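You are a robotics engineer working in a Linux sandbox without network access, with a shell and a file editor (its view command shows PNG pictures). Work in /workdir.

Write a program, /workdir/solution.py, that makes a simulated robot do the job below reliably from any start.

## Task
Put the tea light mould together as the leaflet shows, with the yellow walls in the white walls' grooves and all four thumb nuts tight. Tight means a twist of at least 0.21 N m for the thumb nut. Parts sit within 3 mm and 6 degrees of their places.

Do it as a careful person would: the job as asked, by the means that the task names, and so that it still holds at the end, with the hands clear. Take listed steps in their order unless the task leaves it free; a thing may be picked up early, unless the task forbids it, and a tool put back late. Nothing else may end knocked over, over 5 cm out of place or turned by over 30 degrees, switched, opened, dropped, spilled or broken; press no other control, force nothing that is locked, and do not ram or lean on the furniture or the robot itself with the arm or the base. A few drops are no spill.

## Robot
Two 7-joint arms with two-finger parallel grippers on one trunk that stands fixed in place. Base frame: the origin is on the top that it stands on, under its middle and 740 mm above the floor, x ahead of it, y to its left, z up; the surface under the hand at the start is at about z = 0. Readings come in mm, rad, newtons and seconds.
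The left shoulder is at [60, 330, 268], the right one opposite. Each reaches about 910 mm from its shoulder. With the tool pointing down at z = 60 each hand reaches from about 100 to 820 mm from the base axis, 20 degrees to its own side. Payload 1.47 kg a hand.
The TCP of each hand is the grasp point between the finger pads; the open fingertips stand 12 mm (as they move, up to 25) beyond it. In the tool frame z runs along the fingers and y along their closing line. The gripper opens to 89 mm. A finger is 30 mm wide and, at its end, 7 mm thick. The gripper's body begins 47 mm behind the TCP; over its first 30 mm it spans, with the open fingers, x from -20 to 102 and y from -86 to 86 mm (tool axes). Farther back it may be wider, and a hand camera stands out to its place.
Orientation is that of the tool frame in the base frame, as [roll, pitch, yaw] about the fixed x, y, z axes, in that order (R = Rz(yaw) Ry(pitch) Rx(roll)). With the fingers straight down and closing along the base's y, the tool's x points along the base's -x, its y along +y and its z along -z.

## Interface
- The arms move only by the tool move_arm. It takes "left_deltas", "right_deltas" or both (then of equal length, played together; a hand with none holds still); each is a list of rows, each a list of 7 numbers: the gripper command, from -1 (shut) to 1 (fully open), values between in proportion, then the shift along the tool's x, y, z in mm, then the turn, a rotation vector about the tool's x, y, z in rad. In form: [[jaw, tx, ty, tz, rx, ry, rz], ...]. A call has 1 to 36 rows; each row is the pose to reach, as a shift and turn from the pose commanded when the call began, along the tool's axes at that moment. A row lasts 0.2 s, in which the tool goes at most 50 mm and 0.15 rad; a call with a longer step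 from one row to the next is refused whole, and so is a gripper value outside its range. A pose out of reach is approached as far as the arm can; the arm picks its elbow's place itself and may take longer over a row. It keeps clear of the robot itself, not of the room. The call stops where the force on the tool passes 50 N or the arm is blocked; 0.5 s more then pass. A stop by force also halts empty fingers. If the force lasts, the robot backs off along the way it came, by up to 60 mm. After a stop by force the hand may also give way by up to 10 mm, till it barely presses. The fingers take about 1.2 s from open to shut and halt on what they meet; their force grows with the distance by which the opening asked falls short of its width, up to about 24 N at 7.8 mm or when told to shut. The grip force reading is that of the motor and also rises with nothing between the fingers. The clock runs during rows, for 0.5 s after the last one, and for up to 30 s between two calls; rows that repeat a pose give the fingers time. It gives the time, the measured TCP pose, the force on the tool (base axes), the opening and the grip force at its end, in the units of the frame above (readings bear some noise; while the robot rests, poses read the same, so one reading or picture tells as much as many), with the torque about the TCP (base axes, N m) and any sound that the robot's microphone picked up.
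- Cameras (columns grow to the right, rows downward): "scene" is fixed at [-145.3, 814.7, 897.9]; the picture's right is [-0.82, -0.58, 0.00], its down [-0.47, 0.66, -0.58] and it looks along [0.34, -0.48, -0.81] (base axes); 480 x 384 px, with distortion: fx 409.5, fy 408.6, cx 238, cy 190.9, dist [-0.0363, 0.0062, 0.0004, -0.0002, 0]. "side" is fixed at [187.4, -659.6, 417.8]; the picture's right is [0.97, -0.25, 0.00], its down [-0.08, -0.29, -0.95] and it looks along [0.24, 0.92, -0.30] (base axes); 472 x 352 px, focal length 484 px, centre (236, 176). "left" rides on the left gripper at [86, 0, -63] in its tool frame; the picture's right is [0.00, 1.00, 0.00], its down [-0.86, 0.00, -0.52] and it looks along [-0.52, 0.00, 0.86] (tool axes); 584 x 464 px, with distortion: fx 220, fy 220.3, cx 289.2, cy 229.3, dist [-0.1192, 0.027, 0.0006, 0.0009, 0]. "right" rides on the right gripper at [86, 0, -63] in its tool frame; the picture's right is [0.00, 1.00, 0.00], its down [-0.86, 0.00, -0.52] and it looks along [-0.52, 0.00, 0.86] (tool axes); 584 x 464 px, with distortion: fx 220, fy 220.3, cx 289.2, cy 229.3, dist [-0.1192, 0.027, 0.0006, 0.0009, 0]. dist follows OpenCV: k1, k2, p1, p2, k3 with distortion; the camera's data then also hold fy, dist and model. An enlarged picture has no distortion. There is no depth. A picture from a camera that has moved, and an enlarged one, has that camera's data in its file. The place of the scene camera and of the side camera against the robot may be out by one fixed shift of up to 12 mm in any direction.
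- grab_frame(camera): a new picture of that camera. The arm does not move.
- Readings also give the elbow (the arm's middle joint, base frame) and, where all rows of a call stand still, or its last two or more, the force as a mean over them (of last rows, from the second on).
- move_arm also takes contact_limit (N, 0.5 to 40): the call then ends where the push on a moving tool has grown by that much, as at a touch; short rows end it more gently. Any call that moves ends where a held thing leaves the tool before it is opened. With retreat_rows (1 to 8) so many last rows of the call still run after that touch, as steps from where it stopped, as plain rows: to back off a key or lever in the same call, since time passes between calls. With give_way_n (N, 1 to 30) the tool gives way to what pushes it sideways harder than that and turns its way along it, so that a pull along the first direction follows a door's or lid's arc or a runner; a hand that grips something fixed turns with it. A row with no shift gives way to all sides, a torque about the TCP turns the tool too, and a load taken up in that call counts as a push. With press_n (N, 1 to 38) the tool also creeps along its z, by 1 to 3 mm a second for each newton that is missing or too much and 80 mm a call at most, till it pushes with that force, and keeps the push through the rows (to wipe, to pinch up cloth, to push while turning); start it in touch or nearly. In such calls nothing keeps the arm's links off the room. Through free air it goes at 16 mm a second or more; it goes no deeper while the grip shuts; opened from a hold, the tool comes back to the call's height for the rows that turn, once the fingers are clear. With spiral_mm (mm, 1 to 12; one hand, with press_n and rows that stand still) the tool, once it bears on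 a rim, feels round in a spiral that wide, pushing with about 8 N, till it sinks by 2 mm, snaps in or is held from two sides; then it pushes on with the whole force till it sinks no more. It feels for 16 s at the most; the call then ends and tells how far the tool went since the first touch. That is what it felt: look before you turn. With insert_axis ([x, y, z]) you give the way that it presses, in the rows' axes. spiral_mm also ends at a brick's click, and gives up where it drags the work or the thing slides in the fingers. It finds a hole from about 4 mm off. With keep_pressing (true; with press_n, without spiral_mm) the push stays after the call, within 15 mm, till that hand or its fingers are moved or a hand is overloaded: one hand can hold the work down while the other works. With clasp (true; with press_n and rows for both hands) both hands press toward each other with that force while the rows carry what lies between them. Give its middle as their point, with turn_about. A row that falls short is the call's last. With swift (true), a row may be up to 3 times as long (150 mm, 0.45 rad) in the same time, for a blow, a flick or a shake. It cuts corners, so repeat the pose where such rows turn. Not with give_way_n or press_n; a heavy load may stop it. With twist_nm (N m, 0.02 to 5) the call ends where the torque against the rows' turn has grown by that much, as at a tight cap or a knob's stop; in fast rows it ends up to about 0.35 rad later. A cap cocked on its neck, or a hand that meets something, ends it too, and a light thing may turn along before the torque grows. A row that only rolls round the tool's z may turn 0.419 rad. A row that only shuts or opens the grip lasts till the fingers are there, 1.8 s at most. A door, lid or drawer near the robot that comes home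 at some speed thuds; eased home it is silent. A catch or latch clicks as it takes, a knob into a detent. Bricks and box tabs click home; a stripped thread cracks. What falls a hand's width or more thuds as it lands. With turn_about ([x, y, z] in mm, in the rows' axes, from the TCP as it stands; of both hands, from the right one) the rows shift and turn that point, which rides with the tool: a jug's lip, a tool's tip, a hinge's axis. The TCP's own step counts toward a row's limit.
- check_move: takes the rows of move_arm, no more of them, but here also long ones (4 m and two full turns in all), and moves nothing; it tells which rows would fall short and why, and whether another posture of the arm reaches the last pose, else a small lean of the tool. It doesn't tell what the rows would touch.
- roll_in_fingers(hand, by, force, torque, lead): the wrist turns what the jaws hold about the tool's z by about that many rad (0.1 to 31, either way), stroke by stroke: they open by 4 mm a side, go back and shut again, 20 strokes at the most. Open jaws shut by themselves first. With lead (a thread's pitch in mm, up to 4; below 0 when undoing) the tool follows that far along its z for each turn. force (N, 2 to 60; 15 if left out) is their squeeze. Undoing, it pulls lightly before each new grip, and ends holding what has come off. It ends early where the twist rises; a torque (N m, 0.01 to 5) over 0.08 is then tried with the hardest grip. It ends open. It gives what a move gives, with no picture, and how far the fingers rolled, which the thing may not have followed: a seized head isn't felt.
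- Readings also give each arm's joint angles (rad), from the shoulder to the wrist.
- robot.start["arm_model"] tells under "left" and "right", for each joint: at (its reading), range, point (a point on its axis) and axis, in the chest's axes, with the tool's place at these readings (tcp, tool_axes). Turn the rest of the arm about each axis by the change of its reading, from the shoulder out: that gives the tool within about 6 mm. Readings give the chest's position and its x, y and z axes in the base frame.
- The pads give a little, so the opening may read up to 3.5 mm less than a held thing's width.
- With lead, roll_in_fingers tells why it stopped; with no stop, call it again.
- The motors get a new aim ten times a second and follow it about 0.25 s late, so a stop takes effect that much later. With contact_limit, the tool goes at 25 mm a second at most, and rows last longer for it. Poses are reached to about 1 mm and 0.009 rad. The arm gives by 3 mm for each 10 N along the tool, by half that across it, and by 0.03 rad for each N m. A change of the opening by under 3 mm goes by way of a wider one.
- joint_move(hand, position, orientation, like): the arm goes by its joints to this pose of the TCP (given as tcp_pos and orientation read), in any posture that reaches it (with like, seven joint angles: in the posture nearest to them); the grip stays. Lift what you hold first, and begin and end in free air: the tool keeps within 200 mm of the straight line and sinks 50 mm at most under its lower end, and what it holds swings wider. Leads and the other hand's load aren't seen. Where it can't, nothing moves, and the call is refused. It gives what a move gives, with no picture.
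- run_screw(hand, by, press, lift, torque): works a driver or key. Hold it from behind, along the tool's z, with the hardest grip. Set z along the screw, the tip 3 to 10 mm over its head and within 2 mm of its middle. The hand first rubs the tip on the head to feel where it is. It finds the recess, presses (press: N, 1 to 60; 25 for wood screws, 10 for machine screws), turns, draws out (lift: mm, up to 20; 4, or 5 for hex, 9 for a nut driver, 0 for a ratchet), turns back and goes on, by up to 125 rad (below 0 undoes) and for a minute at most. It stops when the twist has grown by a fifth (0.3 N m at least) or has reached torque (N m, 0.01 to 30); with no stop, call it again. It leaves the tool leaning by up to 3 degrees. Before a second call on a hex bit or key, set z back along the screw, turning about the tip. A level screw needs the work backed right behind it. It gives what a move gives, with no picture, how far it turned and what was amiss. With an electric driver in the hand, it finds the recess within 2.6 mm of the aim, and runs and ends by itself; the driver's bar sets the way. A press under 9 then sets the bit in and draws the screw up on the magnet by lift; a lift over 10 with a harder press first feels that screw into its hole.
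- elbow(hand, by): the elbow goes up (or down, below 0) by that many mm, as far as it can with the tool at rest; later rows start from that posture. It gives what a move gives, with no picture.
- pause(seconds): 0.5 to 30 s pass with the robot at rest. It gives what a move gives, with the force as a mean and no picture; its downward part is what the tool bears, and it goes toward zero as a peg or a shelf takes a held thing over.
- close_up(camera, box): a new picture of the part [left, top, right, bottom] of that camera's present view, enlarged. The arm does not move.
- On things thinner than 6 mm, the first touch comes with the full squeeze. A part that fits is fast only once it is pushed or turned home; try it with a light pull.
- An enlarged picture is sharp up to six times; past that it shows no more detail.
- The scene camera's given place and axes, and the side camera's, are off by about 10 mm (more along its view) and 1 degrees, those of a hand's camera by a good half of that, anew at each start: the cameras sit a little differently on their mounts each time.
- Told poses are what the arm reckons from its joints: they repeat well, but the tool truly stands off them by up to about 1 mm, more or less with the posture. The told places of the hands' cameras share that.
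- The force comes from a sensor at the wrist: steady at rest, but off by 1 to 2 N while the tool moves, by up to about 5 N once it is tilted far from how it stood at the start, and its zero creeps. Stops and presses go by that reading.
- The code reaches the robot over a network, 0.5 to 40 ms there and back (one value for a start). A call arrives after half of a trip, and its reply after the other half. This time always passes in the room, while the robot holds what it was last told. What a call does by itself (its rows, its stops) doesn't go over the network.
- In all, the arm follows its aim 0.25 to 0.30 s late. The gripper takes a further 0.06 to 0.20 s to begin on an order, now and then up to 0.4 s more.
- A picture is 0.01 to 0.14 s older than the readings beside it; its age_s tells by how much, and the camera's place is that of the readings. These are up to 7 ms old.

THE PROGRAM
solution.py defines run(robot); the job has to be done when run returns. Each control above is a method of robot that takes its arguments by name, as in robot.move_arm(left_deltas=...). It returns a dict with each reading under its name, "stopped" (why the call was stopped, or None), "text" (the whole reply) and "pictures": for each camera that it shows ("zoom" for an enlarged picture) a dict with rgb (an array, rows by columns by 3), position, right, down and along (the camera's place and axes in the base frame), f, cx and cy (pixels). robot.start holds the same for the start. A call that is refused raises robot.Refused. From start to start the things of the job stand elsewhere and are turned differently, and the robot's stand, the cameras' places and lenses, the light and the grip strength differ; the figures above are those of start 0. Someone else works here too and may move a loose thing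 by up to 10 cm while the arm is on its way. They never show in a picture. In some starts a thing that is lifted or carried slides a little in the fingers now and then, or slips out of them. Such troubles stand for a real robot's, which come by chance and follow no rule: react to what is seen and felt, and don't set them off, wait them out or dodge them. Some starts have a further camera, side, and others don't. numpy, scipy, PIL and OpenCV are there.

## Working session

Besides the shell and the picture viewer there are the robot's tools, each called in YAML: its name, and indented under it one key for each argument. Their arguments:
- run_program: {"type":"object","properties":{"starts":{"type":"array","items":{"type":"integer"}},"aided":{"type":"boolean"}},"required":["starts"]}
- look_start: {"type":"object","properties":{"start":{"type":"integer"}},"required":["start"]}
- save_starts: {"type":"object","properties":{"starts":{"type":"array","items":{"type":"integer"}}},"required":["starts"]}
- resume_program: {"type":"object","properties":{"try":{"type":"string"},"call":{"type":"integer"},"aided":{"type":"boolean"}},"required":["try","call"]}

Start 0 reads:
t: 0.0
left_tcp_pos: [371.4, 526.2, 363.5]
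left_orientation: [3.14, 0.002, -3.14]
left_force: [0.0, 0.0, 0.0]
left_torque: [0.0, 0.0, 0.0]
left_width: 88.8
left_gripper_force: 0.0
left_joint angles: [-0.785, -0.374, 0.178, 2.018, 0.065, 1.491, 2.519]
left_elbow: [25.0, 282.0, 560.1]
right_tcp_pos: [390.6, 29.3, 316.7]
right_orientation: [-3.142, 0.0, -3.142]
right_force: [0.0, 0.0, 0.0]
right_torque: [0.0, 0.0, 0.0]
right_width: 88.8
right_gripper_force: 0.1
right_joint angles: [0.75, 0.03, 0.077, 1.752, -0.002, 1.361, -2.313]
right_elbow: [102.1, -285.1, 559.0]
chest position: [-0.2, 0.2, 267.9]
chest axes: [[1.0, 0.0004, 0.0], [-0.0004, 1.0, 0.0], [0.0, 0.0, 1.0]]
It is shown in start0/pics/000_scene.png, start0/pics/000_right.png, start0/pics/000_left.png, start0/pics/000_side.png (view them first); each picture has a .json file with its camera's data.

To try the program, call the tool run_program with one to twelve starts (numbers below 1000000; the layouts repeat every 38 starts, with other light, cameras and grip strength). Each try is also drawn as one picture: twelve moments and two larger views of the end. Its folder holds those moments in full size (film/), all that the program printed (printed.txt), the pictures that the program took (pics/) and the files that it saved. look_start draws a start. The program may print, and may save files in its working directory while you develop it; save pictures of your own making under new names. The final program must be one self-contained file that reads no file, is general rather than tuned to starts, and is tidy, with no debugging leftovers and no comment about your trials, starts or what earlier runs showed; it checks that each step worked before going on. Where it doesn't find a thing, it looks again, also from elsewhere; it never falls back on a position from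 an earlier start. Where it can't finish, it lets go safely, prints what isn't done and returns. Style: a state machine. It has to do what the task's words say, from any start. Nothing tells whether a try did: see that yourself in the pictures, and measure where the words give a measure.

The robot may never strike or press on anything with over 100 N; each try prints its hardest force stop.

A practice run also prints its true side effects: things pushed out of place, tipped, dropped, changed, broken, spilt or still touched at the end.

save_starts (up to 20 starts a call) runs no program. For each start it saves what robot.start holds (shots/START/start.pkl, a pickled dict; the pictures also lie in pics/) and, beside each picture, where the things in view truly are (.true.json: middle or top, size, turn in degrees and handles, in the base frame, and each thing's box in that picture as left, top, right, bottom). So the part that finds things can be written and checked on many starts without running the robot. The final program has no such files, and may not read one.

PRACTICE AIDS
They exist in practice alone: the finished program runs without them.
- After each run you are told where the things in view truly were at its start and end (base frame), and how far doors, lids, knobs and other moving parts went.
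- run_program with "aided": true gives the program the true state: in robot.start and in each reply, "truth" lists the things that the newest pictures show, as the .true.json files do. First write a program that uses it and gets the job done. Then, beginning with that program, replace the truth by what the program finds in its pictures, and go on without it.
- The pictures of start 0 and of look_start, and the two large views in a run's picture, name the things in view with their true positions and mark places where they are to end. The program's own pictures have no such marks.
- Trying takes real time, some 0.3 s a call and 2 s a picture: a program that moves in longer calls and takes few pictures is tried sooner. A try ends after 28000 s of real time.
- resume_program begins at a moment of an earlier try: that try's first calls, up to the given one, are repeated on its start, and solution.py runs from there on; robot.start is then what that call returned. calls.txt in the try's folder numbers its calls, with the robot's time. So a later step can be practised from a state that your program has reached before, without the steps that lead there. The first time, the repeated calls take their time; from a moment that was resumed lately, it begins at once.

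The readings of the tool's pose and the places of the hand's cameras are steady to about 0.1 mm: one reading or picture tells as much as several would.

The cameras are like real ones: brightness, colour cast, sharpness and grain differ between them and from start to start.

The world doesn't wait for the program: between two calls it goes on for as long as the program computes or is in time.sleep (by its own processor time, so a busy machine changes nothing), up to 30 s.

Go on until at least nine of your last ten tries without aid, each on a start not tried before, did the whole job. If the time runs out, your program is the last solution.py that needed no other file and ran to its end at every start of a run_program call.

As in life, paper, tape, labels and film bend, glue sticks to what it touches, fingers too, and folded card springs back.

```bash
cd /workdir; ls -laR . | head -50; nproc; free -g; python3 -V; pip list 2>/dev/null
```

```text
.:
total 16
drwxr-xr-x  4 agent agent 4096 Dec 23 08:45 .
drwxr-xr-x 22 root  root  4096 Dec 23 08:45 ..
drwxr-xr-x  2 agent agent 4096 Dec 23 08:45 pics
drwxr-xr-x  3 agent agent 4096 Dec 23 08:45 start0

./pics:
total 8
drwxr-xr-x 2 agent agent 4096 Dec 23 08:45 .
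drwxr-xr-x 4 agent agent 4096 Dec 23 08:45 ..

./start0:
total 12
drwxr-xr-x 3 agent agent 4096 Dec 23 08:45 .
drwxr-xr-x 4 agent agent 4096 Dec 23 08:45 ..
drwxr-xr-x 2 agent agent 4096 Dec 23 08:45 pics

./start0/pics:
total 1144
drwxr-xr-x 2 agent agent   4096 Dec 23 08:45 .
drwxr-xr-x 3 agent agent   4096 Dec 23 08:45 ..
-rw-r--r-- 1 agent agent    270 Jan  1  1970 000_left.json
-rw-r--r-- 1 agent agent 333821 Jan  1  1970 000_left.png
-rw-r--r-- 1 agent agent    268 Jan  1  1970 000_right.json
-rw-r--r-- 1 agent agent 330647 Jan  1  1970 000_right.png
-rw-r--r-- 1 agent agent    274 Jan  1  1970 000_scene.json
-rw-r--r-- 1 agent agent 264020 Jan  1  1970 000_scene.png
-rw-r--r-- 1 agent agent    194 Jan  1  1970 000_side.json
-rw-r--r-- 1 agent agent 212040 Jan  1  1970 000_side.png
2
               total        used        free      shared  buff/cache   available
Mem:               3           0           3           0           0           3
Swap:              0           0           0
Python 3.13.15
```

View /workdir/start0/pics/000_scene.png

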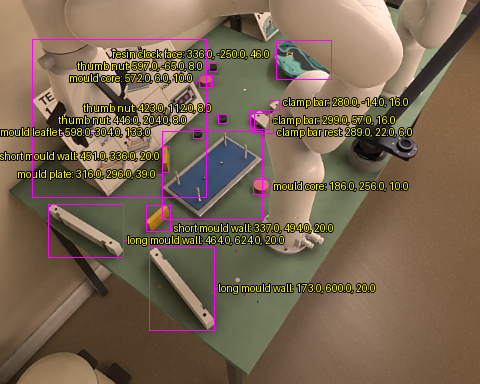

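View /workdir/start0/pics/000_right.png

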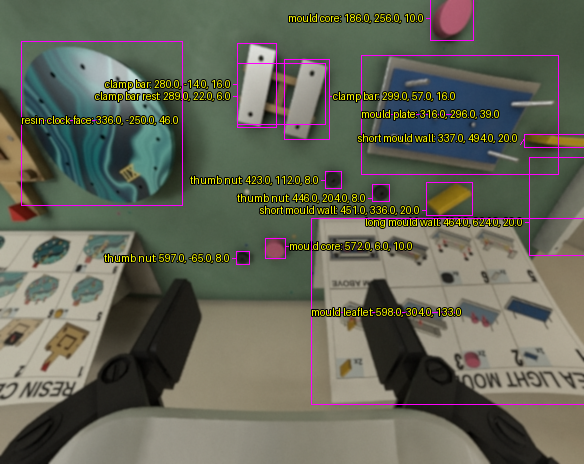

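View /workdir/start0/pics/000_left.png

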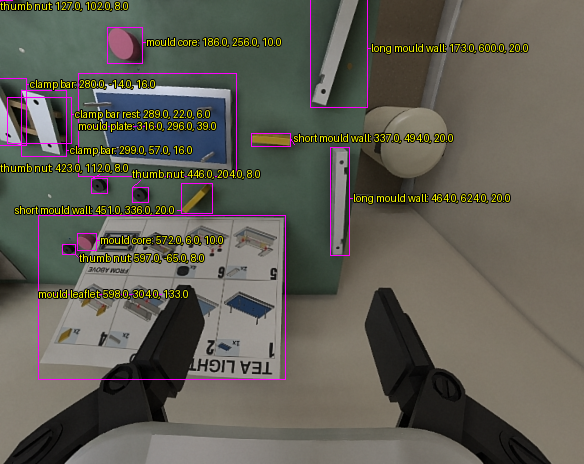

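View /workdir/start0/pics/000_side.png

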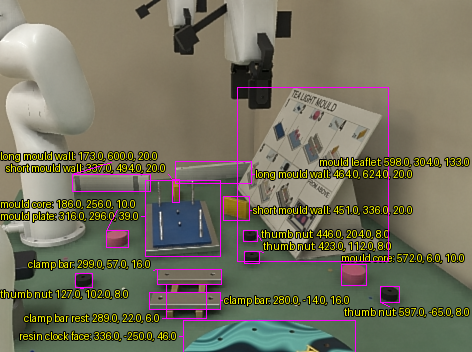

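save_starts:
  starts: [0,1,2,3,4,5,6,7,8,9,10,11,12,13,14,15,16,17,18,19]

```text
shots/0: start.pkl, pics/000_scene.true.json, pics/000_right.true.json, pics/000_left.true.json, pics/000_side.true.json
shots/1: start.pkl, pics/000_scene.true.json, pics/000_right.true.json, pics/000_left.true.json, pics/000_side.true.json
shots/2: start.pkl, pics/000_scene.true.json, pics/000_right.true.json, pics/000_left.true.json, pics/000_side.true.json
shots/3: start.pkl, pics/000_scene.true.json, pics/000_right.true.json, pics/000_left.true.json, pics/000_side.true.json
shots/4: start.pkl, pics/000_scene.true.json, pics/000_right.true.json, pics/000_left.true.json, pics/000_side.true.json
shots/5: start.pkl, pics/000_scene.true.json, pics/000_right.true.json, pics/000_left.true.json, pics/000_side.true.json
shots/6: start.pkl, pics/000_scene.true.json, pics/000_right.true.json, pics/000_left.true.json, pics/000_side.true.json
shots/7: start.pkl, pics/000_scene.true.json, pics/000_right.true.json, pics/000_left.true.json, pics/000_side.true.json
shots/8: start.pkl, pics/000_scene.true.json, pics/000_right.true.json, pics/000_left.true.json, pics/000_side.true.json
shots/9: start.pkl, pics/000_scene.true.json, pics/000_right.true.json, pics/000_left.true.json, pics/000_side.true.json
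shots/10: start.pkl, pics/000_scene.true.json, pics/000_right.true.json, pics/000_left.true.json, pics/000_side.true.json
shots/11: start.pkl, pics/000_scene.true.json, pics/000_right.true.json, pics/000_left.true.json, pics/000_side.true.json
shots/12: start.pkl, pics/000_scene.true.json, pics/000_right.true.json, pics/000_left.true.json, pics/000_side.true.json
shots/13: start.pkl, pics/000_scene.true.json, pics/000_right.true.json, pics/000_left.true.json, pics/000_side.true.json
shots/14: start.pkl, pics/000_scene.true.json, pics/000_right.true.json, pics/000_left.true.json, pics/000_side.true.json
shots/15: start.pkl, pics/000_scene.true.json, pics/000_right.true.json, pics/000_left.true.json, pics/000_side.true.json
shots/16: start.pkl, pics/000_scene.true.json, pics/000_right.true.json, pics/000_left.true.json, pics/000_side.true.json
shots/17: start.pkl, pics/000_scene.true.json, pics/000_right.true.json, pics/000_left.true.json, pics/000_side.true.json
shots/18: start.pkl, pics/000_scene.true.json, pics/000_right.true.json, pics/000_left.true.json, pics/000_side.true.json
shots/19: start.pkl, pics/000_scene.true.json, pics/000_right.true.json, pics/000_left.true.json, pics/000_side.true.json
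```

```bash
cd /workdir; cat start0/pics/*.json; python3 -c "
import numpy, scipy, PIL, cv2; print(numpy.__version__, scipy.__version__, PIL.__version__, cv2.__version__)"; python3 -c "import matplotlib" ; python3 -c "import torch"; python3 -c "import numba"; which gcc g++ cc
```

```text
{"position": [285.2, 525.2, 426.8], "right": [-0.0032, 1.0, -0.0007], "down": [0.8552, 0.0031, 0.5182], "along": [0.5182, 0.0011, -0.8552], "f": 220.0, "cx": 289.2, "cy": 229.3, "fy": 220.3, "dist": [-0.1192, 0.027, 0.0006, 0.0009, 0], "model": "radial", "age_s": 0.051}{"position": [304.2, 29.2, 379.6], "right": [-0.0015, 1.0, -0.002], "down": [0.8564, 0.0023, 0.5163], "along": [0.5163, -0.0009, -0.8564], "f": 220.0, "cx": 289.2, "cy": 229.3, "fy": 220.3, "dist": [-0.1192, 0.027, 0.0006, 0.0009, 0], "model": "radial", "age_s": 0.03}{"position": [-145.3, 814.7, 897.9], "right": [-0.8174, -0.5761, 0.0], "down": [-0.4673, 0.663, -0.5849], "along": [0.337, -0.4781, -0.8111], "f": 409.5, "cx": 238.0, "cy": 190.9, "fy": 408.6, "dist": [-0.0363, 0.0062, 0.0004, -0.0002, 0], "model": "radial", "age_s": 0.105}{"position": [187.4, -659.6, 417.8], "right": [0.967, -0.2548, 0.0], "down": [-0.0765, -0.2905, -0.9538], "along": [0.243, 0.9223, -0.3004], "f": 483.6, "cx": 236.0, "cy": 176.0, "age_s": 0.081}2.3.5 1.16.1 12.3.0 4.12.0Traceback (most recent call last):
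  File "<string>", line 1, in <module>
    import matplotlib
ModuleNotFoundError: No module named 'matplotlib'
Traceback (most recent call last):
  File "<string>", line 1, in <module>
    import torch
ModuleNotFoundError: No module named 'torch'
Traceback (most recent call last):
  File "<string>", line 1, in <module>
    import numba
ModuleNotFoundError: No module named 'numba'
which: no gcc in (/usr/local/sbin:/usr/local/bin:/usr/sbin:/usr/bin:/sbin:/bin)
which: no g++ in (/usr/local/sbin:/usr/local/bin:/usr/sbin:/usr/bin:/sbin:/bin)
which: no cc in (/usr/local/sbin:/usr/local/bin:/usr/sbin:/usr/bin:/sbin:/bin)
```

```bash
cd /workdir; ls shots/0 shots/0/pics shots/1/pics; cat shots/0/pics/000_left.true.json; echo; cat shots/0/pics/000_scene.true.json; python3 -c "
import pickle
s=pickle.load(open('shots/0/start.pkl','rb'))
for k,v in s.items():
    if k=='pictures':
        for c,p in v.items(): print(c,{a:(b if a!='rgb' else b.shape) for a,b in p.items()})
    else: print(k,v)
"
```

```text
shots/0:
pics
start.pkl

shots/0/pics:
000_left.json
000_left.png
000_left.true.json
000_right.json
000_right.png
000_right.true.json
000_scene.json
000_scene.png
000_scene.true.json
000_side.json
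000_side.png
000_side.true.json

shots/1/pics:
000_left.json
000_left.png
000_left.true.json
000_right.json
000_right.png
000_right.true.json
000_scene.json
000_scene.png
000_scene.true.json
000_side.json
000_side.png
000_side.true.json
{"time_s": 0.0, "things": [{"name": "mould plate", "centre": [316.0, 296.0, 39.0], "size": [250.0, 140.0, 77.0], "yaw": 85.0, "tilt": 0, "foot_top_z": [0.0, 77.0], "box": [78, 73, 236, 176]}, {"name": "mould core", "centre": [572.0, 6.0, 10.0], "size": [40.0, 40.0, 19.0], "yaw": -128.0, "tilt": 0, "foot_top_z": [0.0, 19.0], "box": [77, 233, 96, 250]}, {"name": "long mould wall", "centre": [464.0, 624.0, 20.0], "size": [220.0, 20.0, 40.0], "yaw": 5.0, "tilt": 0, "foot_top_z": [0.0, 40.0], "box": [330, 147, 349, 255]}, {"name": "short mould wall", "centre": [337.0, 494.0, 20.0], "size": [12.0, 65.0, 40.0], "yaw": -4.0, "tilt": 0, "foot_top_z": [0.0, 40.0], "box": [251, 133, 290, 146]}, {"name": "clamp bar", "centre": [299.0, 57.0, 16.0], "size": [36.0, 104.0, 8.0], "yaw": -105.0, "tilt": 0, "foot_top_z": [12.0, 20.0], "box": [21, 90, 66, 156]}, {"name": "mould core", "centre": [186.0, 256.0, 10.0], "size": [40.0, 40.0, 19.0], "yaw": 50.0, "tilt": 0, "foot_top_z": [0.0, 19.0], "box": [107, 27, 142, 63]}, {"name": "long mould wall", "centre": [173.0, 600.0, 20.0], "size": [220.0, 20.0, 40.0], "yaw": 166.0, "tilt": 0, "foot_top_z": [0.0, 40.0], "box": [310, -9, 367, 107]}, {"name": "short mould wall", "centre": [451.0, 336.0, 20.0], "size": [12.0, 65.0, 40.0], "yaw": 40.0, "tilt": 0, "foot_top_z": [0.0, 40.0], "box": [181, 183, 212, 213]}, {"name": "clamp bar", "centre": [280.0, -14.0, 16.0], "size": [36.0, 104.0, 8.0], "yaw": -105.0, "tilt": 0, "foot_top_z": [12.0, 20.0], "box": [-13, 78, 26, 145]}, {"name": "thumb nut", "centre": [127.0, 102.0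, 8.0], "size": [28.0, 28.0, 15.0], "yaw": 21.0, "tilt": 0, "foot_top_z": [0.0, 15.0], "box": [-32, -27, 12, 0]}, {"name": "thumb nut", "centre": [446.0, 204.0, 8.0], "size": [28.0, 28.0, 15.0], "yaw": -61.0, "tilt": 0, "foot_top_z": [0.0, 15.0], "box": [132, 187, 148, 202]}, {"name": "thumb nut", "centre": [423.0, 112.0, 8.0], "size": [28.0, 28.0, 15.0], "yaw": -117.0, "tilt": 0, "foot_top_z": [0.0, 15.0], "box": [91, 178, 107, 193]}, {"name": "thumb nut", "centre": [597.0, -65.0, 8.0], "size": [28.0, 28.0, 15.0], "yaw": 78.0, "tilt": 0, "foot_top_z": [0.0, 15.0], "box": [62, 244, 75, 254]}, {"name": "clamp bar rest", "centre": [289.0, 22.0, 6.0], "size": [120.0, 54.0, 12.0], "yaw": -105.0, "tilt": 0, "foot_top_z": [0.0, 12.0], "box": [7, 97, 71, 143]}, {"name": "resin clock face", "centre": [336.0, -250.0, 46.0], "size": [220.0, 220.0, 12.0], "yaw": -65.0, "tilt": 0, "foot_top_z": [40.0, 52.0]}, {"name": "mould leaflet", "centre": [598.0, 304.0, 133.0], "size": [420.0, 193.0, 265.0], "yaw": -90.0, "tilt": 0, "foot_top_z": [0.0, 265.0], "box": [38, 215, 285, 379]}]}
{"time_s": 0.0, "things": [{"name": "mould plate", "centre": [316.0, 296.0, 39.0], "size": [250.0, 140.0, 77.0], "yaw": 85.0, "tilt": 0, "foot_top_z": [0.0, 77.0], "box": [162, 131, 262, 219]}, {"name": "mould core", "centre": [572.0, 6.0, 10.0], "size": [40.0, 40.0, 19.0], "yaw": -128.0, "tilt": 0, "foot_top_z": [0.0, 19.0], "box": [199, 75, 212, 87]}, {"name": "long mould wall", "centre": [464.0, 624.0, 20.0], "size": [220.0, 20.0, 40.0], "yaw": 5.0, "tilt": 0, "foot_top_z": [0.0, 40.0], "box": [48, 204, 123, 257]}, {"name": "short mould wall", "centre": [337.0, 494.0, 20.0], "size": [12.0, 65.0, 40.0], "yaw": -4.0, "tilt": 0, "foot_top_z": [0.0, 40.0], "box": [146, 205, 170, 231]}, {"name": "clamp bar", "centre":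 [299.0, 57.0, 16.0], "size": [36.0, 104.0, 8.0], "yaw": -105.0, "tilt": 0, "foot_top_z": [12.0, 20.0], "box": [250, 110, 269, 129]}, {"name": "mould core", "centre": [186.0, 256.0, 10.0], "size": [40.0, 40.0, 19.0], "yaw": 50.0, "tilt": 0, "foot_top_z": [0.0, 19.0], "box": [253, 179, 269, 194]}, {"name": "long mould wall", "centre": [173.0, 600.0, 20.0], "size": [220.0, 20.0, 40.0], "yaw": 166.0, "tilt": 0, "foot_top_z": [0.0, 40.0], "box": [149, 247, 214, 330]}, {"name": "short mould wall", "centre": [451.0, 336.0, 20.0], "size": [12.0, 65.0, 40.0], "yaw": 40.0, "tilt": 0, "foot_top_z": [0.0, 40.0], "box": [162, 146, 169, 172]}, {"name": "clamp bar", "centre": [280.0, -14.0, 16.0], "size": [36.0, 104.0, 8.0], "yaw": -105.0, "tilt": 0, "foot_top_z": [12.0, 20.0], "box": [269, 100, 279, 110]}, {"name": "thumb nut", "centre": [127.0, 102.0, 8.0], "size": [28.0, 28.0, 15.0], "yaw": 21.0, "tilt": 0, "foot_top_z": [0.0, 15.0]}, {"name": "thumb nut", "centre": [446.0, 204.0, 8.0], "size": [28.0, 28.0, 15.0], "yaw": -61.0, "tilt": 0, "foot_top_z": [0.0, 15.0], "box": [193, 129, 203, 138]}, {"name": "thumb nut", "centre": [423.0, 112.0, 8.0], "size": [28.0, 28.0, 15.0], "yaw": -117.0, "tilt": 0, "foot_top_z": [0.0, 15.0], "box": [218, 114, 227, 123]}, {"name": "thumb nut", "centre": [597.0, -65.0, 8.0], "size": [28.0, 28.0, 15.0], "yaw": 78.0, "tilt": 0, "foot_top_z": [0.0, 15.0], "box": [209, 63, 217, 71]}, {"name": "clamp bar rest", "centre": [289.0, 22.0, 6.0], "size": [120.0, 54.0, 12.0], "yaw": -105.0, "tilt": 0, "foot_top_z": [0.0, 12.0], "box": [254, 113, 273, 133]}, {"name": "resin clock face", "centre": [336.0, -250.0, 46.0], "size": [220.0, 220.0, 12.0], "yaw": -65.0, "tilt": 0, "foot_top_z": [40.0, 52.0], "box": [276, 40, 331, 79]}, {"name": "mould leaflet", "centre":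 [598.0, 304.0, 133.0], "size": [420.0, 193.0, 265.0], "yaw": -90.0, "tilt": 0, "foot_top_z": [0.0, 265.0], "box": [32, 39, 206, 197]}]}stopped None
text t: 0.0
left_tcp_pos: [371.4, 526.2, 363.5]
left_orientation: [3.14, 0.002, -3.14]
left_force: [0.0, 0.0, 0.0]
left_torque: [0.0, 0.0, 0.0]
left_width: 88.8
left_gripper_force: 0.0
left_joint angles: [-0.785, -0.374, 0.178, 2.018, 0.065, 1.491, 2.519]
left_elbow: [25.0, 282.0, 560.1]
right_tcp_pos: [390.6, 29.3, 316.7]
right_orientation: [-3.142, 0.0, -3.142]
right_force: [0.0, 0.0, 0.0]
right_torque: [0.0, 0.0, 0.0]
right_width: 88.8
right_gripper_force: 0.1
right_joint angles: [0.75, 0.03, 0.077, 1.752, -0.002, 1.361, -2.313]
right_elbow: [102.1, -285.1, 559.0]
chest position: [-0.2, 0.2, 267.9]
chest axes: [[1.0, 0.0004, 0.0], [-0.0004, 1.0, 0.0], [0.0, 0.0, 1.0]]
t 0.0
left_tcp_pos [371.4, 526.2, 363.5]
left_orientation [3.14, 0.002, -3.14]
left_force [0.0, 0.0, 0.0]
left_torque [0.0, 0.0, 0.0]
left_width 88.8
left_gripper_force 0.0
left_joint angles [-0.785, -0.374, 0.178, 2.018, 0.065, 1.491, 2.519]
left_elbow [25.0, 282.0, 560.1]
right_tcp_pos [390.6, 29.3, 316.7]
right_orientation [-3.142, 0.0, -3.142]
right_force [0.0, 0.0, 0.0]
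right_torque [0.0, 0.0, 0.0]
right_width 88.8
right_gripper_force 0.1
right_joint angles [0.75, 0.03, 0.077, 1.752, -0.002, 1.361, -2.313]
right_elbow [102.1, -285.1, 559.0]
chest position [-0.2, 0.2, 267.9]
chest axes [[1.0, 0.0004, 0.0], [-0.0004, 1.0, 0.0], [0.0, 0.0, 1.0]]
scene {'position': array([-145.3,  814.7,  897.9]), 'right': array([-0.8174, -0.5761,  0.    ]), 'down': array([-0.4673,  0.663 , -0.5849]), 'along': array([ 0.337 , -0.4781, -0.8111]), 'f': 409.5, 'cx': 238.0, 'cy': 190.9, 'fy': 408.6, 'dist': array([-0.0363,  0.0062,  0.0004, -0.0002,  0.    ]), 'model': 'radial', 'age_s': 0.105, 'rgb': (384, 480, 3)}
right {'position': array([304.2,  29.2, 379.6]), 'right': array([-0.0015,  1.    , -0.002 ]), 'down': array([0.8564, 0.0023, 0.5163]), 'along': array([ 0.5163, -0.0009, -0.8564]), 'f': 220.0, 'cx': 289.2, 'cy': 229.3, 'fy': 220.3, 'dist': array([-0.1192,  0.027 ,  0.0006,  0.0009,  0.    ]), 'model': 'radial', 'age_s': 0.03, 'rgb': (464, 584, 3)}
left {'position': array([285.2, 525.2, 426.8]), 'right': array([-3.2e-03,  1.0e+00, -7.0e-04]), 'down': array([0.8552, 0.0031, 0.5182]), 'along': array([ 0.5182,  0.0011, -0.8552]), 'f': 220.0, 'cx': 289.2, 'cy': 229.3, 'fy': 220.3, 'dist': array([-0.1192,  0.027 ,  0.0006,  0.0009,  0.    ]), 'model': 'radial', 'age_s': 0.051, 'rgb': (464, 584, 3)}
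side {'position': array([ 187.4, -659.6,  417.8]), 'right': array([ 0.967 , -0.2548,  0.    ]), 'down': array([-0.0765, -0.2905, -0.9538]), 'along': array([ 0.243 ,  0.9223, -0.3004]), 'f': 483.6, 'cx': 236.0, 'cy': 176.0, 'age_s': 0.081, 'rgb': (352, 472, 3)}
arm_model {'left': {'at': [-0.7861, -0.37367, 0.1775, 2.01673, 0.06493, 1.49121, 2.51799], 'range': [[-3.05433, 3.05433], [-2.02458, 2.05949], [-3.05433, 3.05433], [-0.05236, 3.15905], [-3.05433, 3.05433], [-1.65806, 3.10669], [-3.05433, 3.05433]], 'point': [[60.0, 330.0, 0.0], [60.0, 330.0, 0.0], [-15.6, 254.3, 272.8], [25.0, 281.8, 291.7], [309.5, 481.2, 342.3], [309.5, 481.2, 342.3], [371.3, 525.8, 245.4]], 'axis': [[0.0, 0.0, -1.0], [-0.7076, 0.7066, 0.0], [0.258, 0.2583, -0.931], [-0.5804, 0.8118, 0.0645], [-0.8081, -0.5839, 0.0774], [-0.5857, 0.8106, -0.0003], [-0.0019, -0.001, 1.0]], 'slides': [False, False, False, False, False, False, False], 'tcp': [371.6, 526.0, 95.6], 'tool_axes': [[-1.0, -0.002, -0.0019], [-0.002, 1.0, 0.001], [0.0019, 0.001, -1.0]]}, 'right': {'at': [0.75049, 0.02915, 0.07749, 1.75214, -0.00244, 1.36066, -2.31326], 'range': [[-3.05433, 3.05433], [-2.02458, 2.05949], [-3.05433, 3.05433], [-0.05236, 3.15905], [-3.05433, 3.05433], [-1.65806, 3.10669], [-3.05433, 3.05433]], 'point': [[60.0, -330.0, 0.0], [60.0, -330.0, 0.0], [66.3, -324.2, 292.9], [101.7, -285.5, 291.4], [339.2, -26.9, 295.6], [339.2, -26.9, 295.6], [390.6, 29.1, 198.6]], 'axis': [[0.0, 0.0, 1.0], [-0.6821, 0.7313, 0.0], [0.0213, 0.0199, 0.9996], [-0.7366, 0.6763, 0.0023], [0.661, 0.7207, -0.2089], [-0.737, 0.6759, -0.0002], [-0.0002, -0.0004, -1.0]], 'slides': [False, False, False, False, False, False, False], 'tcp': [390.5, 29.0, 48.8], 'tool_axes': [[-1.0, -0.0003, 0.0002], [-0.0003, 1.0, -0.0004], [-0.0002, -0.0004, -1.0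]]}}
```

save_starts:
  starts: [20,21,22,23,24,25,26,27,28,29,30,31,32,33,34,35,36,37]

```text
shots/20: start.pkl, pics/000_scene.true.json, pics/000_right.true.json, pics/000_left.true.json, pics/000_side.true.json
shots/21: start.pkl, pics/000_scene.true.json, pics/000_right.true.json, pics/000_left.true.json, pics/000_side.true.json
shots/22: start.pkl, pics/000_scene.true.json, pics/000_right.true.json, pics/000_left.true.json, pics/000_side.true.json
shots/23: start.pkl, pics/000_scene.true.json, pics/000_right.true.json, pics/000_left.true.json, pics/000_side.true.json
shots/24: start.pkl, pics/000_scene.true.json, pics/000_right.true.json, pics/000_left.true.json, pics/000_side.true.json
shots/25: start.pkl, pics/000_scene.true.json, pics/000_right.true.json, pics/000_left.true.json, pics/000_side.true.json
shots/26: start.pkl, pics/000_scene.true.json, pics/000_right.true.json, pics/000_left.true.json, pics/000_side.true.json
shots/27: start.pkl, pics/000_scene.true.json, pics/000_right.true.json, pics/000_left.true.json, pics/000_side.true.json
shots/28: start.pkl, pics/000_scene.true.json, pics/000_right.true.json, pics/000_left.true.json, pics/000_side.true.json
shots/29: start.pkl, pics/000_scene.true.json, pics/000_right.true.json, pics/000_left.true.json, pics/000_side.true.json
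shots/30: start.pkl, pics/000_scene.true.json, pics/000_right.true.json, pics/000_left.true.json, pics/000_side.true.json
shots/31: start.pkl, pics/000_scene.true.json, pics/000_right.true.json, pics/000_left.true.json, pics/000_side.true.json
shots/32: start.pkl, pics/000_scene.true.json, pics/000_right.true.json, pics/000_left.true.json, pics/000_side.true.json
shots/33: start.pkl, pics/000_scene.true.json, pics/000_right.true.json, pics/000_left.true.json, pics/000_side.true.json
shots/34: start.pkl, pics/000_scene.true.json, pics/000_right.true.json, pics/000_left.true.json, pics/000_side.true.json
shots/35: start.pkl, pics/000_scene.true.json, pics/000_right.true.json, pics/000_left.true.json, pics/000_side.true.json
shots/36: start.pkl, pics/000_scene.true.json, pics/000_right.true.json, pics/000_left.true.json, pics/000_side.true.json
shots/37: start.pkl, pics/000_scene.true.json, pics/000_right.true.json, pics/000_left.true.json, pics/000_side.true.json
```

```bash
cd /workdir; mkdir -p dev tmp; cat > dev/common.py <<'EOF'
import json, glob, pickle, numpy as np, cv2, os
def truth(s):
    out={}
    for f in sorted(glob.glob(f'/workdir/shots/{s}/pics/*.true.json')):
        for t in json.load(open(f))['things']:
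            out[(t['name'],tuple(t['centre']))]=t
    return list(out.values())
def start(s):
    return pickle.load(open(f'/workdir/shots/{s}/start.pkl','rb'))
EOF
python3 - <<'EOF'
import sys; sys.path.insert(0,'dev')
from common import *
for s in range(38):
    st=start(s); T=truth(s)
    print('==',s,list(st['pictures']),'L',st['left_tcp_pos'],st['left_orientation'],'R',st['right_tcp_pos'],st['right_orientation'], st['chest position'], st['arm_model']['left']['point'][0])
    if s<6:
      for t in sorted(T,key=lambda t:t['name']): print('   ',t['name'],t['centre'],t['size'],t['yaw'],t['tilt'],t['foot_top_z'])
EOF
```

```text
== 0 ['scene', 'right', 'left', 'side'] L [371.4, 526.2, 363.5] [3.14, 0.002, -3.14] R [390.6, 29.3, 316.7] [-3.142, 0.0, -3.142] [-0.2, 0.2, 267.9] [60.0, 330.0, 0.0]
    clamp bar [299.0, 57.0, 16.0] [36.0, 104.0, 8.0] -105.0 0 [12.0, 20.0]
    clamp bar [280.0, -14.0, 16.0] [36.0, 104.0, 8.0] -105.0 0 [12.0, 20.0]
    clamp bar rest [289.0, 22.0, 6.0] [120.0, 54.0, 12.0] -105.0 0 [0.0, 12.0]
    long mould wall [464.0, 624.0, 20.0] [220.0, 20.0, 40.0] 5.0 0 [0.0, 40.0]
    long mould wall [173.0, 600.0, 20.0] [220.0, 20.0, 40.0] 166.0 0 [0.0, 40.0]
    mould core [572.0, 6.0, 10.0] [40.0, 40.0, 19.0] -128.0 0 [0.0, 19.0]
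    mould core [186.0, 256.0, 10.0] [40.0, 40.0, 19.0] 50.0 0 [0.0, 19.0]
    mould leaflet [598.0, 304.0, 133.0] [420.0, 193.0, 265.0] -90.0 0 [0.0, 265.0]
    mould plate [316.0, 296.0, 39.0] [250.0, 140.0, 77.0] 85.0 0 [0.0, 77.0]
    resin clock face [336.0, -250.0, 46.0] [220.0, 220.0, 12.0] -65.0 0 [40.0, 52.0]
    short mould wall [337.0, 494.0, 20.0] [12.0, 65.0, 40.0] -4.0 0 [0.0, 40.0]
    short mould wall [451.0, 336.0, 20.0] [12.0, 65.0, 40.0] 40.0 0 [0.0, 40.0]
    thumb nut [127.0, 102.0, 8.0] [28.0, 28.0, 15.0] 21.0 0 [0.0, 15.0]
    thumb nut [446.0, 204.0, 8.0] [28.0, 28.0, 15.0] -61.0 0 [0.0, 15.0]
    thumb nut [423.0, 112.0, 8.0] [28.0, 28.0, 15.0] -117.0 0 [0.0, 15.0]
    thumb nut [597.0, -65.0, 8.0] [28.0, 28.0, 15.0] 78.0 0 [0.0, 15.0]
== 1 ['scene', 'right', 'left', 'side'] L [545.4, 350.8, 257.3] [-3.141, 0.002, -3.14] R [372.8, -118.8, 296.3] [3.14, -0.002, 3.141] [-0.1, 0.1, 267.9] [60.0, 330.0, 0.0]
    clamp bar [195.0, -154.0, 16.0] [36.0, 104.0, 8.0] -98.0 0 [12.0, 20.0]
    clamp bar [185.0, -227.0, 16.0] [36.0, 104.0, 8.0] -98.0 0 [12.0, 20.0]
    clamp bar rest [190.0, -190.0, 6.0] [120.0, 54.0, 12.0] -98.0 0 [0.0, 12.0]
    long mould wall [237.0, 249.0, 20.0] [220.0, 20.0, 40.0] 176.0 0 [0.0, 40.0]
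    long mould wall [291.0, 331.0, 20.0] [220.0, 20.0, 40.0] 4.0 0 [0.0, 40.0]
    mould core [137.0, 100.0, 10.0] [40.0, 40.0, 19.0] 60.0 0 [0.0, 19.0]
    mould core [428.0, 121.0, 10.0] [40.0, 40.0, 19.0] -145.0 0 [0.0, 19.0]
    mould leaflet [580.0, 65.0, 133.0] [420.0, 193.0, 265.0] -90.0 0 [0.0, 265.0]
    mould plate [299.0, 26.0, 39.0] [250.0, 140.0, 77.0] -98.0 0 [0.0, 77.0]
    resin clock face [286.0, -450.0, 46.0] [220.0, 220.0, 12.0] -65.0 0 [40.0, 52.0]
    short mould wall [391.0, 208.0, 20.0] [12.0, 65.0, 40.0] 162.0 0 [0.0, 40.0]
    short mould wall [358.0, 425.0, 20.0] [12.0, 65.0, 40.0] 143.0 0 [0.0, 40.0]
    thumb nut [466.0, -250.0, 8.0] [28.0, 28.0, 15.0] 52.0 0 [0.0, 15.0]
    thumb nut [317.0, -192.0, 8.0] [28.0, 28.0, 15.0] 134.0 0 [0.0, 15.0]
    thumb nut [386.0, -228.0, 8.0] [28.0, 28.0, 15.0] 20.0 0 [0.0, 15.0]
    thumb nut [83.0, -50.0, 8.0] [28.0, 28.0, 15.0] 167.0 0 [0.0, 15.0]
== 2 ['scene', 'right', 'left', 'side'] L [428.1, 318.7, 284.2] [3.14, 0.0, 3.138] R [387.5, -58.7, 324.0] [3.142, 0.0, -3.141] [0.0, -0.1, 267.9] [60.0, 330.0, 0.0]
    clamp bar [288.0, -247.0, 16.0] [36.0, 104.0, 8.0] -123.0 0 [12.0, 20.0]
    clamp bar [248.0, -309.0, 16.0] [36.0, 104.0, 8.0] -123.0 0 [12.0, 20.0]
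    clamp bar rest [268.0, -278.0, 6.0] [120.0, 54.0, 12.0] -123.0 0 [0.0, 12.0]
    long mould wall [252.0, 150.0, 20.0] [220.0, 20.0, 40.0] 176.0 0 [0.0, 40.0]
    long mould wall [434.0, 358.0, 20.0] [220.0, 20.0, 40.0] -176.0 0 [0.0, 40.0]
    mould core [387.0, -283.0, 10.0] [40.0, 40.0, 19.0] 38.0 0 [0.0, 19.0]
    mould core [113.0, -108.0, 10.0] [40.0, 40.0, 19.0] 154.0 0 [0.0, 19.0]
    mould leaflet [567.0, 112.0, 133.0] [420.0, 193.0, 265.0] -91.0 0 [0.0, 265.0]
    mould plate [236.0, 29.0, 39.0] [250.0, 140.0, 77.0] 179.0 0 [0.0, 77.0]
    short mould wall [65.0, 169.0, 20.0] [12.0, 65.0, 40.0] 58.0 0 [0.0, 40.0]
    short mould wall [332.0, 237.0, 20.0] [12.0, 65.0, 40.0] -156.0 0 [0.0, 40.0]
    thumb nut [408.0, 118.0, 8.0] [28.0, 28.0, 15.0] -140.0 0 [0.0, 15.0]
    thumb nut [414.0, 37.0, 8.0] [28.0, 28.0, 15.0] 50.0 0 [0.0, 15.0]
    thumb nut [221.0, -90.0, 8.0] [28.0, 28.0, 15.0] -143.0 0 [0.0, 15.0]
    thumb nut [342.0, -142.0, 8.0] [28.0, 28.0, 15.0] -97.0 0 [0.0, 15.0]
== 3 ['scene', 'right', 'left', 'side'] L [354.3, 408.7, 329.2] [3.14, 0.0, 3.14] R [391.0, 22.3, 362.0] [-3.141, 0.0, -3.14] [0.1, 0.0, 268.1] [60.0, 330.0, 0.0]
    clamp bar [280.0, -20.0, 16.0] [36.0, 104.0, 8.0] -89.0 0 [12.0, 20.0]
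    clamp bar [282.0, -94.0, 16.0] [36.0, 104.0, 8.0] -89.0 0 [12.0, 20.0]
    clamp bar rest [281.0, -57.0, 6.0] [120.0, 54.0, 12.0] -89.0 0 [0.0, 12.0]
    long mould wall [263.0, 477.0, 20.0] [220.0, 20.0, 40.0] 20.0 0 [0.0, 40.0]
    long mould wall [358.0, 388.0, 20.0] [220.0, 20.0, 40.0] 3.0 0 [0.0, 40.0]
    mould core [311.0, -163.0, 10.0] [40.0, 40.0, 19.0] 166.0 0 [0.0, 19.0]
    mould core [47.0, 99.0, 10.0] [40.0, 40.0, 19.0] -25.0 0 [0.0, 19.0]
    mould leaflet [622.0, 158.0, 133.0] [420.0, 193.0, 265.0] -87.0 0 [0.0, 265.0]
    mould plate [358.0, 232.0, 39.0] [250.0, 140.0, 77.0] 31.0 0 [0.0, 77.0]
    short mould wall [139.0, 198.0, 20.0] [12.0, 65.0, 40.0] 90.0 0 [0.0, 40.0]
    short mould wall [545.0, 461.0, 20.0] [12.0, 65.0, 40.0] -105.0 0 [0.0, 40.0]
    thumb nut [465.0, -109.0, 8.0] [28.0, 28.0, 15.0] -97.0 0 [0.0, 15.0]
    thumb nut [433.0, 33.0, 8.0] [28.0, 28.0, 15.0] 158.0 0 [0.0, 15.0]
    thumb nut [445.0, -40.0, 8.0] [28.0, 28.0, 15.0] 167.0 0 [0.0, 15.0]
    thumb nut [390.0, -110.0, 8.0] [28.0, 28.0, 15.0] -158.0 0 [0.0, 15.0]
== 4 ['scene', 'right', 'left', 'side'] L [426.4, 440.1, 333.4] [3.141, 0.0, 3.141] R [454.9, 85.6, 255.4] [-3.142, 0.0, -3.141] [0.1, -0.0, 267.9] [60.0, 330.0, 0.0]
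    clamp bar [213.0, 23.0, 16.0] [36.0, 104.0, 8.0] -71.0 0 [12.0, 20.0]
    clamp bar [236.0, -47.0, 16.0] [36.0, 104.0, 8.0] -71.0 0 [12.0, 20.0]
    clamp bar rest [224.0, -12.0, 6.0] [120.0, 54.0, 12.0] -71.0 0 [0.0, 12.0]
    long mould wall [335.0, 432.0, 20.0] [220.0, 20.0, 40.0] 177.0 0 [0.0, 40.0]
    long mould wall [160.0, 543.0, 20.0] [220.0, 20.0, 40.0] -4.0 0 [0.0, 40.0]
    mould core [174.0, 320.0, 10.0] [40.0, 40.0, 19.0] -21.0 0 [0.0, 19.0]
    mould core [436.0, 93.0, 10.0] [40.0, 40.0, 19.0] 52.0 0 [0.0, 19.0]
    mould leaflet [621.0, 277.0, 133.0] [420.0, 193.0, 265.0] -90.0 0 [0.0, 265.0]
    mould plate [331.0, 273.0, 39.0] [250.0, 140.0, 77.0] -90.0 0 [0.0, 77.0]
    resin clock face [336.0, -250.0, 46.0] [220.0, 220.0, 12.0] -65.0 0 [40.0, 52.0]
    short mould wall [256.0, 603.0, 20.0] [12.0, 65.0, 40.0] 48.0 0 [0.0, 40.0]
    short mould wall [443.0, 348.0, 20.0] [12.0, 65.0, 40.0] 152.0 0 [0.0, 40.0]
    thumb nut [321.0, 101.0, 8.0] [28.0, 28.0, 15.0] 43.0 0 [0.0, 15.0]
    thumb nut [475.0, 9.0, 8.0] [28.0, 28.0, 15.0] -33.0 0 [0.0, 15.0]
    thumb nut [241.0, 91.0, 8.0] [28.0, 28.0, 15.0] -33.0 0 [0.0, 15.0]
    thumb nut [197.0, 174.0, 8.0] [28.0, 28.0, 15.0] 104.0 0 [0.0, 15.0]
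== 5 ['scene', 'right', 'left', 'side'] L [361.9, 523.1, 323.9] [3.141, 0.0, -3.14] R [389.4, 43.2, 340.6] [3.142, 0.0, -3.142] [-0.0, 0.2, 268.0] [60.0, 330.0, 0.0]
    clamp bar [271.0, 38.0, 16.0] [36.0, 104.0, 8.0] -52.0 0 [12.0, 20.0]
    clamp bar [316.0, -20.0, 16.0] [36.0, 104.0, 8.0] -52.0 0 [12.0, 20.0]
    clamp bar rest [294.0, 9.0, 6.0] [120.0, 54.0, 12.0] -52.0 0 [0.0, 12.0]
    long mould wall [351.0, 474.0, 20.0] [220.0, 20.0, 40.0] -19.0 0 [0.0, 40.0]
    long mould wall [474.0, 282.0, 20.0] [220.0, 20.0, 40.0] -81.0 0 [0.0, 40.0]
    mould core [125.0, 11.0, 10.0] [40.0, 40.0, 19.0] -117.0 0 [0.0, 19.0]
    mould core [435.0, -99.0, 10.0] [40.0, 40.0, 19.0] 127.0 0 [0.0, 19.0]
    mould leaflet [629.0, 280.0, 133.0] [420.0, 193.0, 265.0] -90.0 0 [0.0, 265.0]
    mould plate [330.0, 274.0, 39.0] [250.0, 140.0, 77.0] -75.0 0 [0.0, 77.0]
    resin clock face [336.0, -250.0, 46.0] [220.0, 220.0, 12.0] -65.0 0 [40.0, 52.0]
    short mould wall [545.0, 599.0, 20.0] [12.0, 65.0, 40.0] 38.0 0 [0.0, 40.0]
    short mould wall [103.0, 474.0, 20.0] [12.0, 65.0, 40.0] -118.0 0 [0.0, 40.0]
    thumb nut [413.0, 84.0, 8.0] [28.0, 28.0, 15.0] -178.0 0 [0.0, 15.0]
    thumb nut [489.0, -1.0, 8.0] [28.0, 28.0, 15.0] 134.0 0 [0.0, 15.0]
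    thumb nut [484.0, 108.0, 8.0] [28.0, 28.0, 15.0] 80.0 0 [0.0, 15.0]
    thumb nut [118.0, 211.0, 8.0] [28.0, 28.0, 15.0] -174.0 0 [0.0, 15.0]
== 6 ['scene', 'right', 'left', 'side'] L [348.3, 538.4, 351.0] [-3.141, 0.0, -3.14] R [461.0, 32.4, 272.8] [-3.141, -0.002, 3.142] [-0.0, 0.1, 267.9] [60.0, 330.0, 0.0]
== 7 ['scene', 'right', 'left', 'side'] L [410.0, 214.2, 299.0] [-3.141, 0.0, 3.142] R [433.2, -162.5, 252.1] [3.141, 0.0, -3.14] [-0.1, -0.2, 268.1] [60.0, 330.0, 0.0]
== 8 ['scene', 'right', 'left', 'side'] L [404.6, 497.2, 259.7] [-3.141, 0.002, -3.14] R [462.2, 22.9, 328.6] [-3.141, 0.0, 3.142] [0.2, 0.1, 268.0] [60.0, 330.0, 0.0]
== 9 ['scene', 'right', 'left', 'side'] L [335.3, 202.3, 355.5] [3.141, 0.0, 3.142] R [376.1, -109.9, 343.5] [-3.139, 0.0, -3.14] [0.0, -0.2, 267.9] [60.0, 330.0, 0.0]
== 10 ['scene', 'right', 'left', 'side'] L [395.0, 404.6, 354.1] [-3.142, 0.0, -3.141] R [461.6, -32.5, 309.9] [-3.14, 0.002, 3.14] [-0.2, 0.1, 268.1] [60.0, 330.0, 0.0]
== 11 ['scene', 'right', 'left', 'side'] L [393.4, 242.3, 292.3] [-3.14, 0.0, 3.14] R [389.4, -39.2, 282.7] [-3.142, 0.0, -3.14] [-0.0, -0.0, 268.0] [60.0, 330.0, 0.0]
== 12 ['scene', 'right', 'left', 'side'] L [68.5, 730.3, 255.5] [-3.14, 0.0, 3.14] R [462.5, 8.7, 317.3] [3.141, 0.0, 3.142] [0.1, -0.0, 268.0] [60.0, 330.0, 0.0]
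== 13 ['scene', 'right', 'left', 'side'] L [415.8, 505.3, 263.7] [3.142, 0.001, -3.141] R [462.5, -19.4, 349.6] [3.141, 0.0, -3.141] [0.1, 0.1, 268.0] [60.0, 330.0, 0.0]
== 14 ['scene', 'right', 'left', 'side'] L [375.3, 321.6, 304.8] [-3.141, 0.0, -3.142] R [462.5, 16.0, 343.1] [-3.14, 0.003, 3.142] [-0.0, 0.0, 267.8] [60.0, 330.0, 0.0]
== 15 ['scene', 'right', 'left', 'side'] L [466.4, 270.1, 305.2] [3.138, 0.002, 3.138] R [432.1, -166.2, 253.5] [3.141, 0.002, -3.14] [-0.0, 0.1, 267.9] [60.0, 330.0, 0.0]
== 16 ['scene', 'right', 'left', 'side'] L [386.1, 255.5, 303.9] [-3.142, 0.002, -3.14] R [445.4, -124.5, 280.0] [3.141, 0.0, 3.141] [-0.1, -0.0, 268.1] [60.0, 330.0, 0.0]
== 17 ['scene', 'right', 'left', 'side'] L [355.1, 481.9, 279.1] [3.141, -0.002, 3.142] R [389.1, 40.3, 326.3] [-3.142, 0.0, -3.14] [-0.0, -0.1, 267.9] [60.0, 330.0, 0.0]
== 18 ['scene', 'right', 'left', 'side'] L [440.8, 465.5, 269.9] [3.14, 0.0, -3.14] R [387.2, -58.1, 297.7] [-3.142, 0.0, 3.141] [-0.1, -0.0, 267.9] [60.0, 330.0, 0.0]
== 19 ['scene', 'right', 'left', 'side'] L [359.1, 156.3, 341.3] [-3.138, 0.005, 3.14] R [484.4, -118.9, 284.2] [3.142, 0.0, 3.142] [0.2, -0.1, 267.9] [60.0, 330.0, 0.0]
== 20 ['scene', 'right', 'left', 'side'] L [461.6, 183.7, 285.2] [3.141, 0.0, -3.142] R [407.9, -218.1, 320.3] [3.141, 0.0, -3.14] [-0.0, -0.0, 268.0] [60.0, 330.0, 0.0]
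== 21 ['scene', 'right', 'left', 'side'] L [391.5, 473.6, 305.4] [-3.141, 0.0, 3.142] R [502.4, 29.9, 302.6] [3.142, 0.0, 3.141] [0.1, -0.1, 268.0] [60.0, 330.0, 0.0]
== 22 ['scene', 'right', 'left', 'side'] L [404.9, 223.6, 304.3] [-3.141, 0.0, 3.14] R [348.2, -179.7, 350.6] [3.142, -0.002, 3.141] [-0.1, 0.0, 268.1] [60.0, 330.0, 0.0]
== 23 ['scene', 'right', 'left', 'side'] L [345.1, 186.6, 341.3] [3.14, 0.002, -3.139] R [441.5, -138.4, 262.2] [3.141, 0.0, -3.141] [-0.1, 0.1, 267.9] [60.0, 330.0, 0.0]
== 24 ['scene', 'right', 'left', 'side'] L [422.2, 482.0, 285.5] [3.141, 0.0, -3.141] R [388.9, 46.0, 303.9] [-3.141, 0.0, 3.142] [0.1, -0.1, 268.1] [60.0, 330.0, 0.0]
== 25 ['scene', 'right', 'left', 'side'] L [347.4, 181.1, 346.2] [-3.141, 0.0, 3.141] R [377.7, -106.2, 352.8] [3.141, 0.0, 3.14] [-0.0, 0.0, 268.1] [60.0, 330.0, 0.0]
== 26 ['scene', 'right', 'left', 'side'] L [370.8, 276.7, 305.6] [3.142, 0.0, -3.14] R [442.3, -135.9, 278.6] [-3.141, 0.0, -3.141] [-0.1, 0.1, 268.1] [60.0, 330.0, 0.0]
== 27 ['scene', 'right', 'left', 'side'] L [390.0, 535.4, 285.4] [3.14, 0.0, -3.138] R [385.1, 70.8, 311.8] [-3.142, 0.0, -3.14] [-0.1, -0.1, 268.0] [60.0, 330.0, 0.0]
== 28 ['scene', 'right', 'left', 'side'] L [401.0, 230.6, 309.7] [-3.141, 0.002, 3.141] R [389.1, -48.0, 338.1] [3.142, 0.0, -3.142] [0.2, 0.0, 267.8] [60.0, 330.0, 0.0]
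== 29 ['scene', 'right', 'left', 'side'] L [68.1, 730.5, 293.7] [-3.141, 0.0, 3.141] R [462.1, 25.4, 351.2] [3.141, 0.0, -3.141] [-0.1, 0.0, 268.0] [60.0, 330.0, 0.0]
== 30 ['scene', 'right', 'left', 'side'] L [331.1, 323.2, 351.3] [3.142, 0.0, 3.14] R [462.5, 10.0, 311.6] [3.141, 0.0, 3.142] [-0.1, -0.1, 268.1] [60.0, 330.0, 0.0]
== 31 ['scene', 'right', 'left', 'side'] L [429.4, 361.4, 293.5] [3.142, -0.002, -3.14] R [388.4, -54.0, 305.5] [3.14, 0.002, 3.141] [0.1, 0.0, 268.1] [60.0, 330.0, 0.0]
== 32 ['scene', 'right', 'left', 'side'] L [369.9, 128.8, 351.8] [3.142, 0.0, 3.142] R [414.2, -207.1, 280.9] [-3.14, 0.002, -3.14] [0.1, 0.1, 268.1] [60.0, 330.0, 0.0]
== 33 ['scene', 'right', 'left', 'side'] L [348.0, 179.5, 339.8] [-3.141, 0.0, 3.141] R [364.2, -143.4, 311.7] [-3.141, 0.0, -3.14] [-0.2, 0.0, 268.0] [60.0, 330.0, 0.0]
== 34 ['scene', 'right', 'left', 'side'] L [324.6, 413.2, 361.7] [3.14, -0.002, 3.138] R [384.7, 71.9, 310.5] [-3.14, 0.0, 3.142] [0.1, 0.2, 268.1] [60.0, 330.0, 0.0]
== 35 ['scene', 'right', 'left', 'side'] L [389.7, 249.8, 318.2] [-3.141, 0.002, -3.14] R [379.9, -96.0, 335.9] [-3.142, 0.0, -3.142] [-0.0, -0.1, 268.1] [60.0, 330.0, 0.0]
== 36 ['scene', 'right', 'left', 'side'] L [348.3, 179.4, 332.1] [3.142, 0.0, 3.142] R [377.4, -104.3, 346.7] [3.142, 0.0, 3.141] [-0.0, 0.0, 267.9] [60.0, 330.0, 0.0]
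== 37 ['scene', 'right', 'left', 'side'] L [359.9, 154.5, 353.7] [-3.141, 0.002, 3.142] R [393.6, -243.3, 280.2] [-3.142, 0.0, -3.139] [0.1, 0.2, 267.9] [60.0, 330.0, 0.0]
```

```bash
cd /workdir; cat > dev/maps.py <<'EOF'
import sys; sys.path.insert(0,'/workdir/dev')
from common import *
col={'mould plate':(200,100,0),'mould core':(180,105,255),'long mould wall':(150,150,150),'short mould wall':(0,200,255),'clamp bar':(90,90,90),'thumb nut':(0,0,0),'clamp bar rest':(50,100,160),'mould leaflet':(0,160,0)}
def draw(s,sc=0.3):
    im=np.full((int(900*sc),int(1500*sc),3),255,np.uint8)
    P=lambda x,y:(int((850-y)*sc),int((750-x)*sc))
    for y in(330,-330): cv2.circle(im,P(60,y),int(63*sc),(0,0,255),1)
    cv2.drawMarker(im,P(0,0),(0,0,255))
    for t in truth(s):
        a=np.radians(t['yaw']);R=np.array([[np.cos(a),-np.sin(a)],[np.sin(a),np.cos(a)]])
        c=[R@np.array([i*t['size'][0]/2,j*t['size'][1]/2])+t['centre'][:2] for i,j in[(1,1),(1,-1),(-1,-1),(-1,1)]]
        cv2.polylines(im,[np.array([P(*p) for p in c])],True,col.get(t['name'],(255,0,255)),1 if t['name'] not in col else 2)
    cv2.putText(im,str(s),(5,20),0,0.7,(0,0,0),2)
    cv2.rectangle(im,(0,0),(im.shape[1]-1,im.shape[0]-1),(0,0,0))
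    return im
if __name__=='__main__':
  for k,rg in enumerate([range(0,20),range(20,40)]):
    ims=[draw(s if s<38 else 0) for s in rg]
    cv2.imwrite(f'/workdir/tmp/maps{k}.png',np.vstack([np.hstack(ims[i*4:i*4+4]) for i in range(5)]))
  from collections import Counter
  for s in range(38):
    c=Counter(t['name'] for t in truth(s)); print(s,dict(c) if sum(c[k] for k in col)!=15 else [k for k in c if k not in col], [ (t['name'],t['tilt'],t['size']) for t in truth(s) if t['tilt']], set((t['name'][:7],tuple(t['size'])) for t in truth(s) if t['name'] in col) - set((t['name'][:7],tuple(t['size'])) for t in truth(0)))
EOF
python3 dev/maps.py
```

```text
0 ['resin clock face'] [] set()
1 ['resin clock face'] [] set()
2 [] [] set()
3 [] [] set()
4 ['resin clock face'] [] set()
5 ['resin clock face'] [] set()
6 [] [] set()
7 ['resin clock face'] [] set()
8 [] [] set()
9 [] [] set()
10 [] [] set()
11 [] [] set()
12 {'mould plate': 1, 'mould core': 2, 'long mould wall': 2, 'short mould wall': 2, 'clamp bar': 2, 'thumb nut': 4, 'resin clock face': 1, 'clock face block': 1, 'clock leaflet': 1} [] set()
13 [] [] set()
14 {'mould plate': 1, 'mould core': 2, 'long mould wall': 2, 'short mould wall': 2, 'clamp bar': 2, 'thumb nut': 4, 'mould leaflet': 1} [] set()
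15 ['resin clock face'] [] set()
16 [] [] set()
17 [] [] set()
18 [] [] set()
19 ['resin clock face'] [] set()
20 ['resin clock face'] [] set()
21 [] [] set()
22 ['resin clock face'] [] set()
23 ['resin clock face'] [] set()
24 [] [] set()
25 [] [] set()
26 ['resin clock face'] [] set()
27 [] [] set()
28 [] [] set()
29 {'mould plate': 1, 'mould core': 2, 'long mould wall': 2, 'short mould wall': 2, 'clamp bar': 2, 'thumb nut': 4, 'resin clock face': 1, 'clamp bar rest': 1} [] set()
30 [] [] set()
31 [] [] set()
32 ['resin clock face'] [] set()
33 [] [] set()
34 [] [] set()
35 [] [] set()
36 [] [] set()
37 ['resin clock face'] [] set()
```

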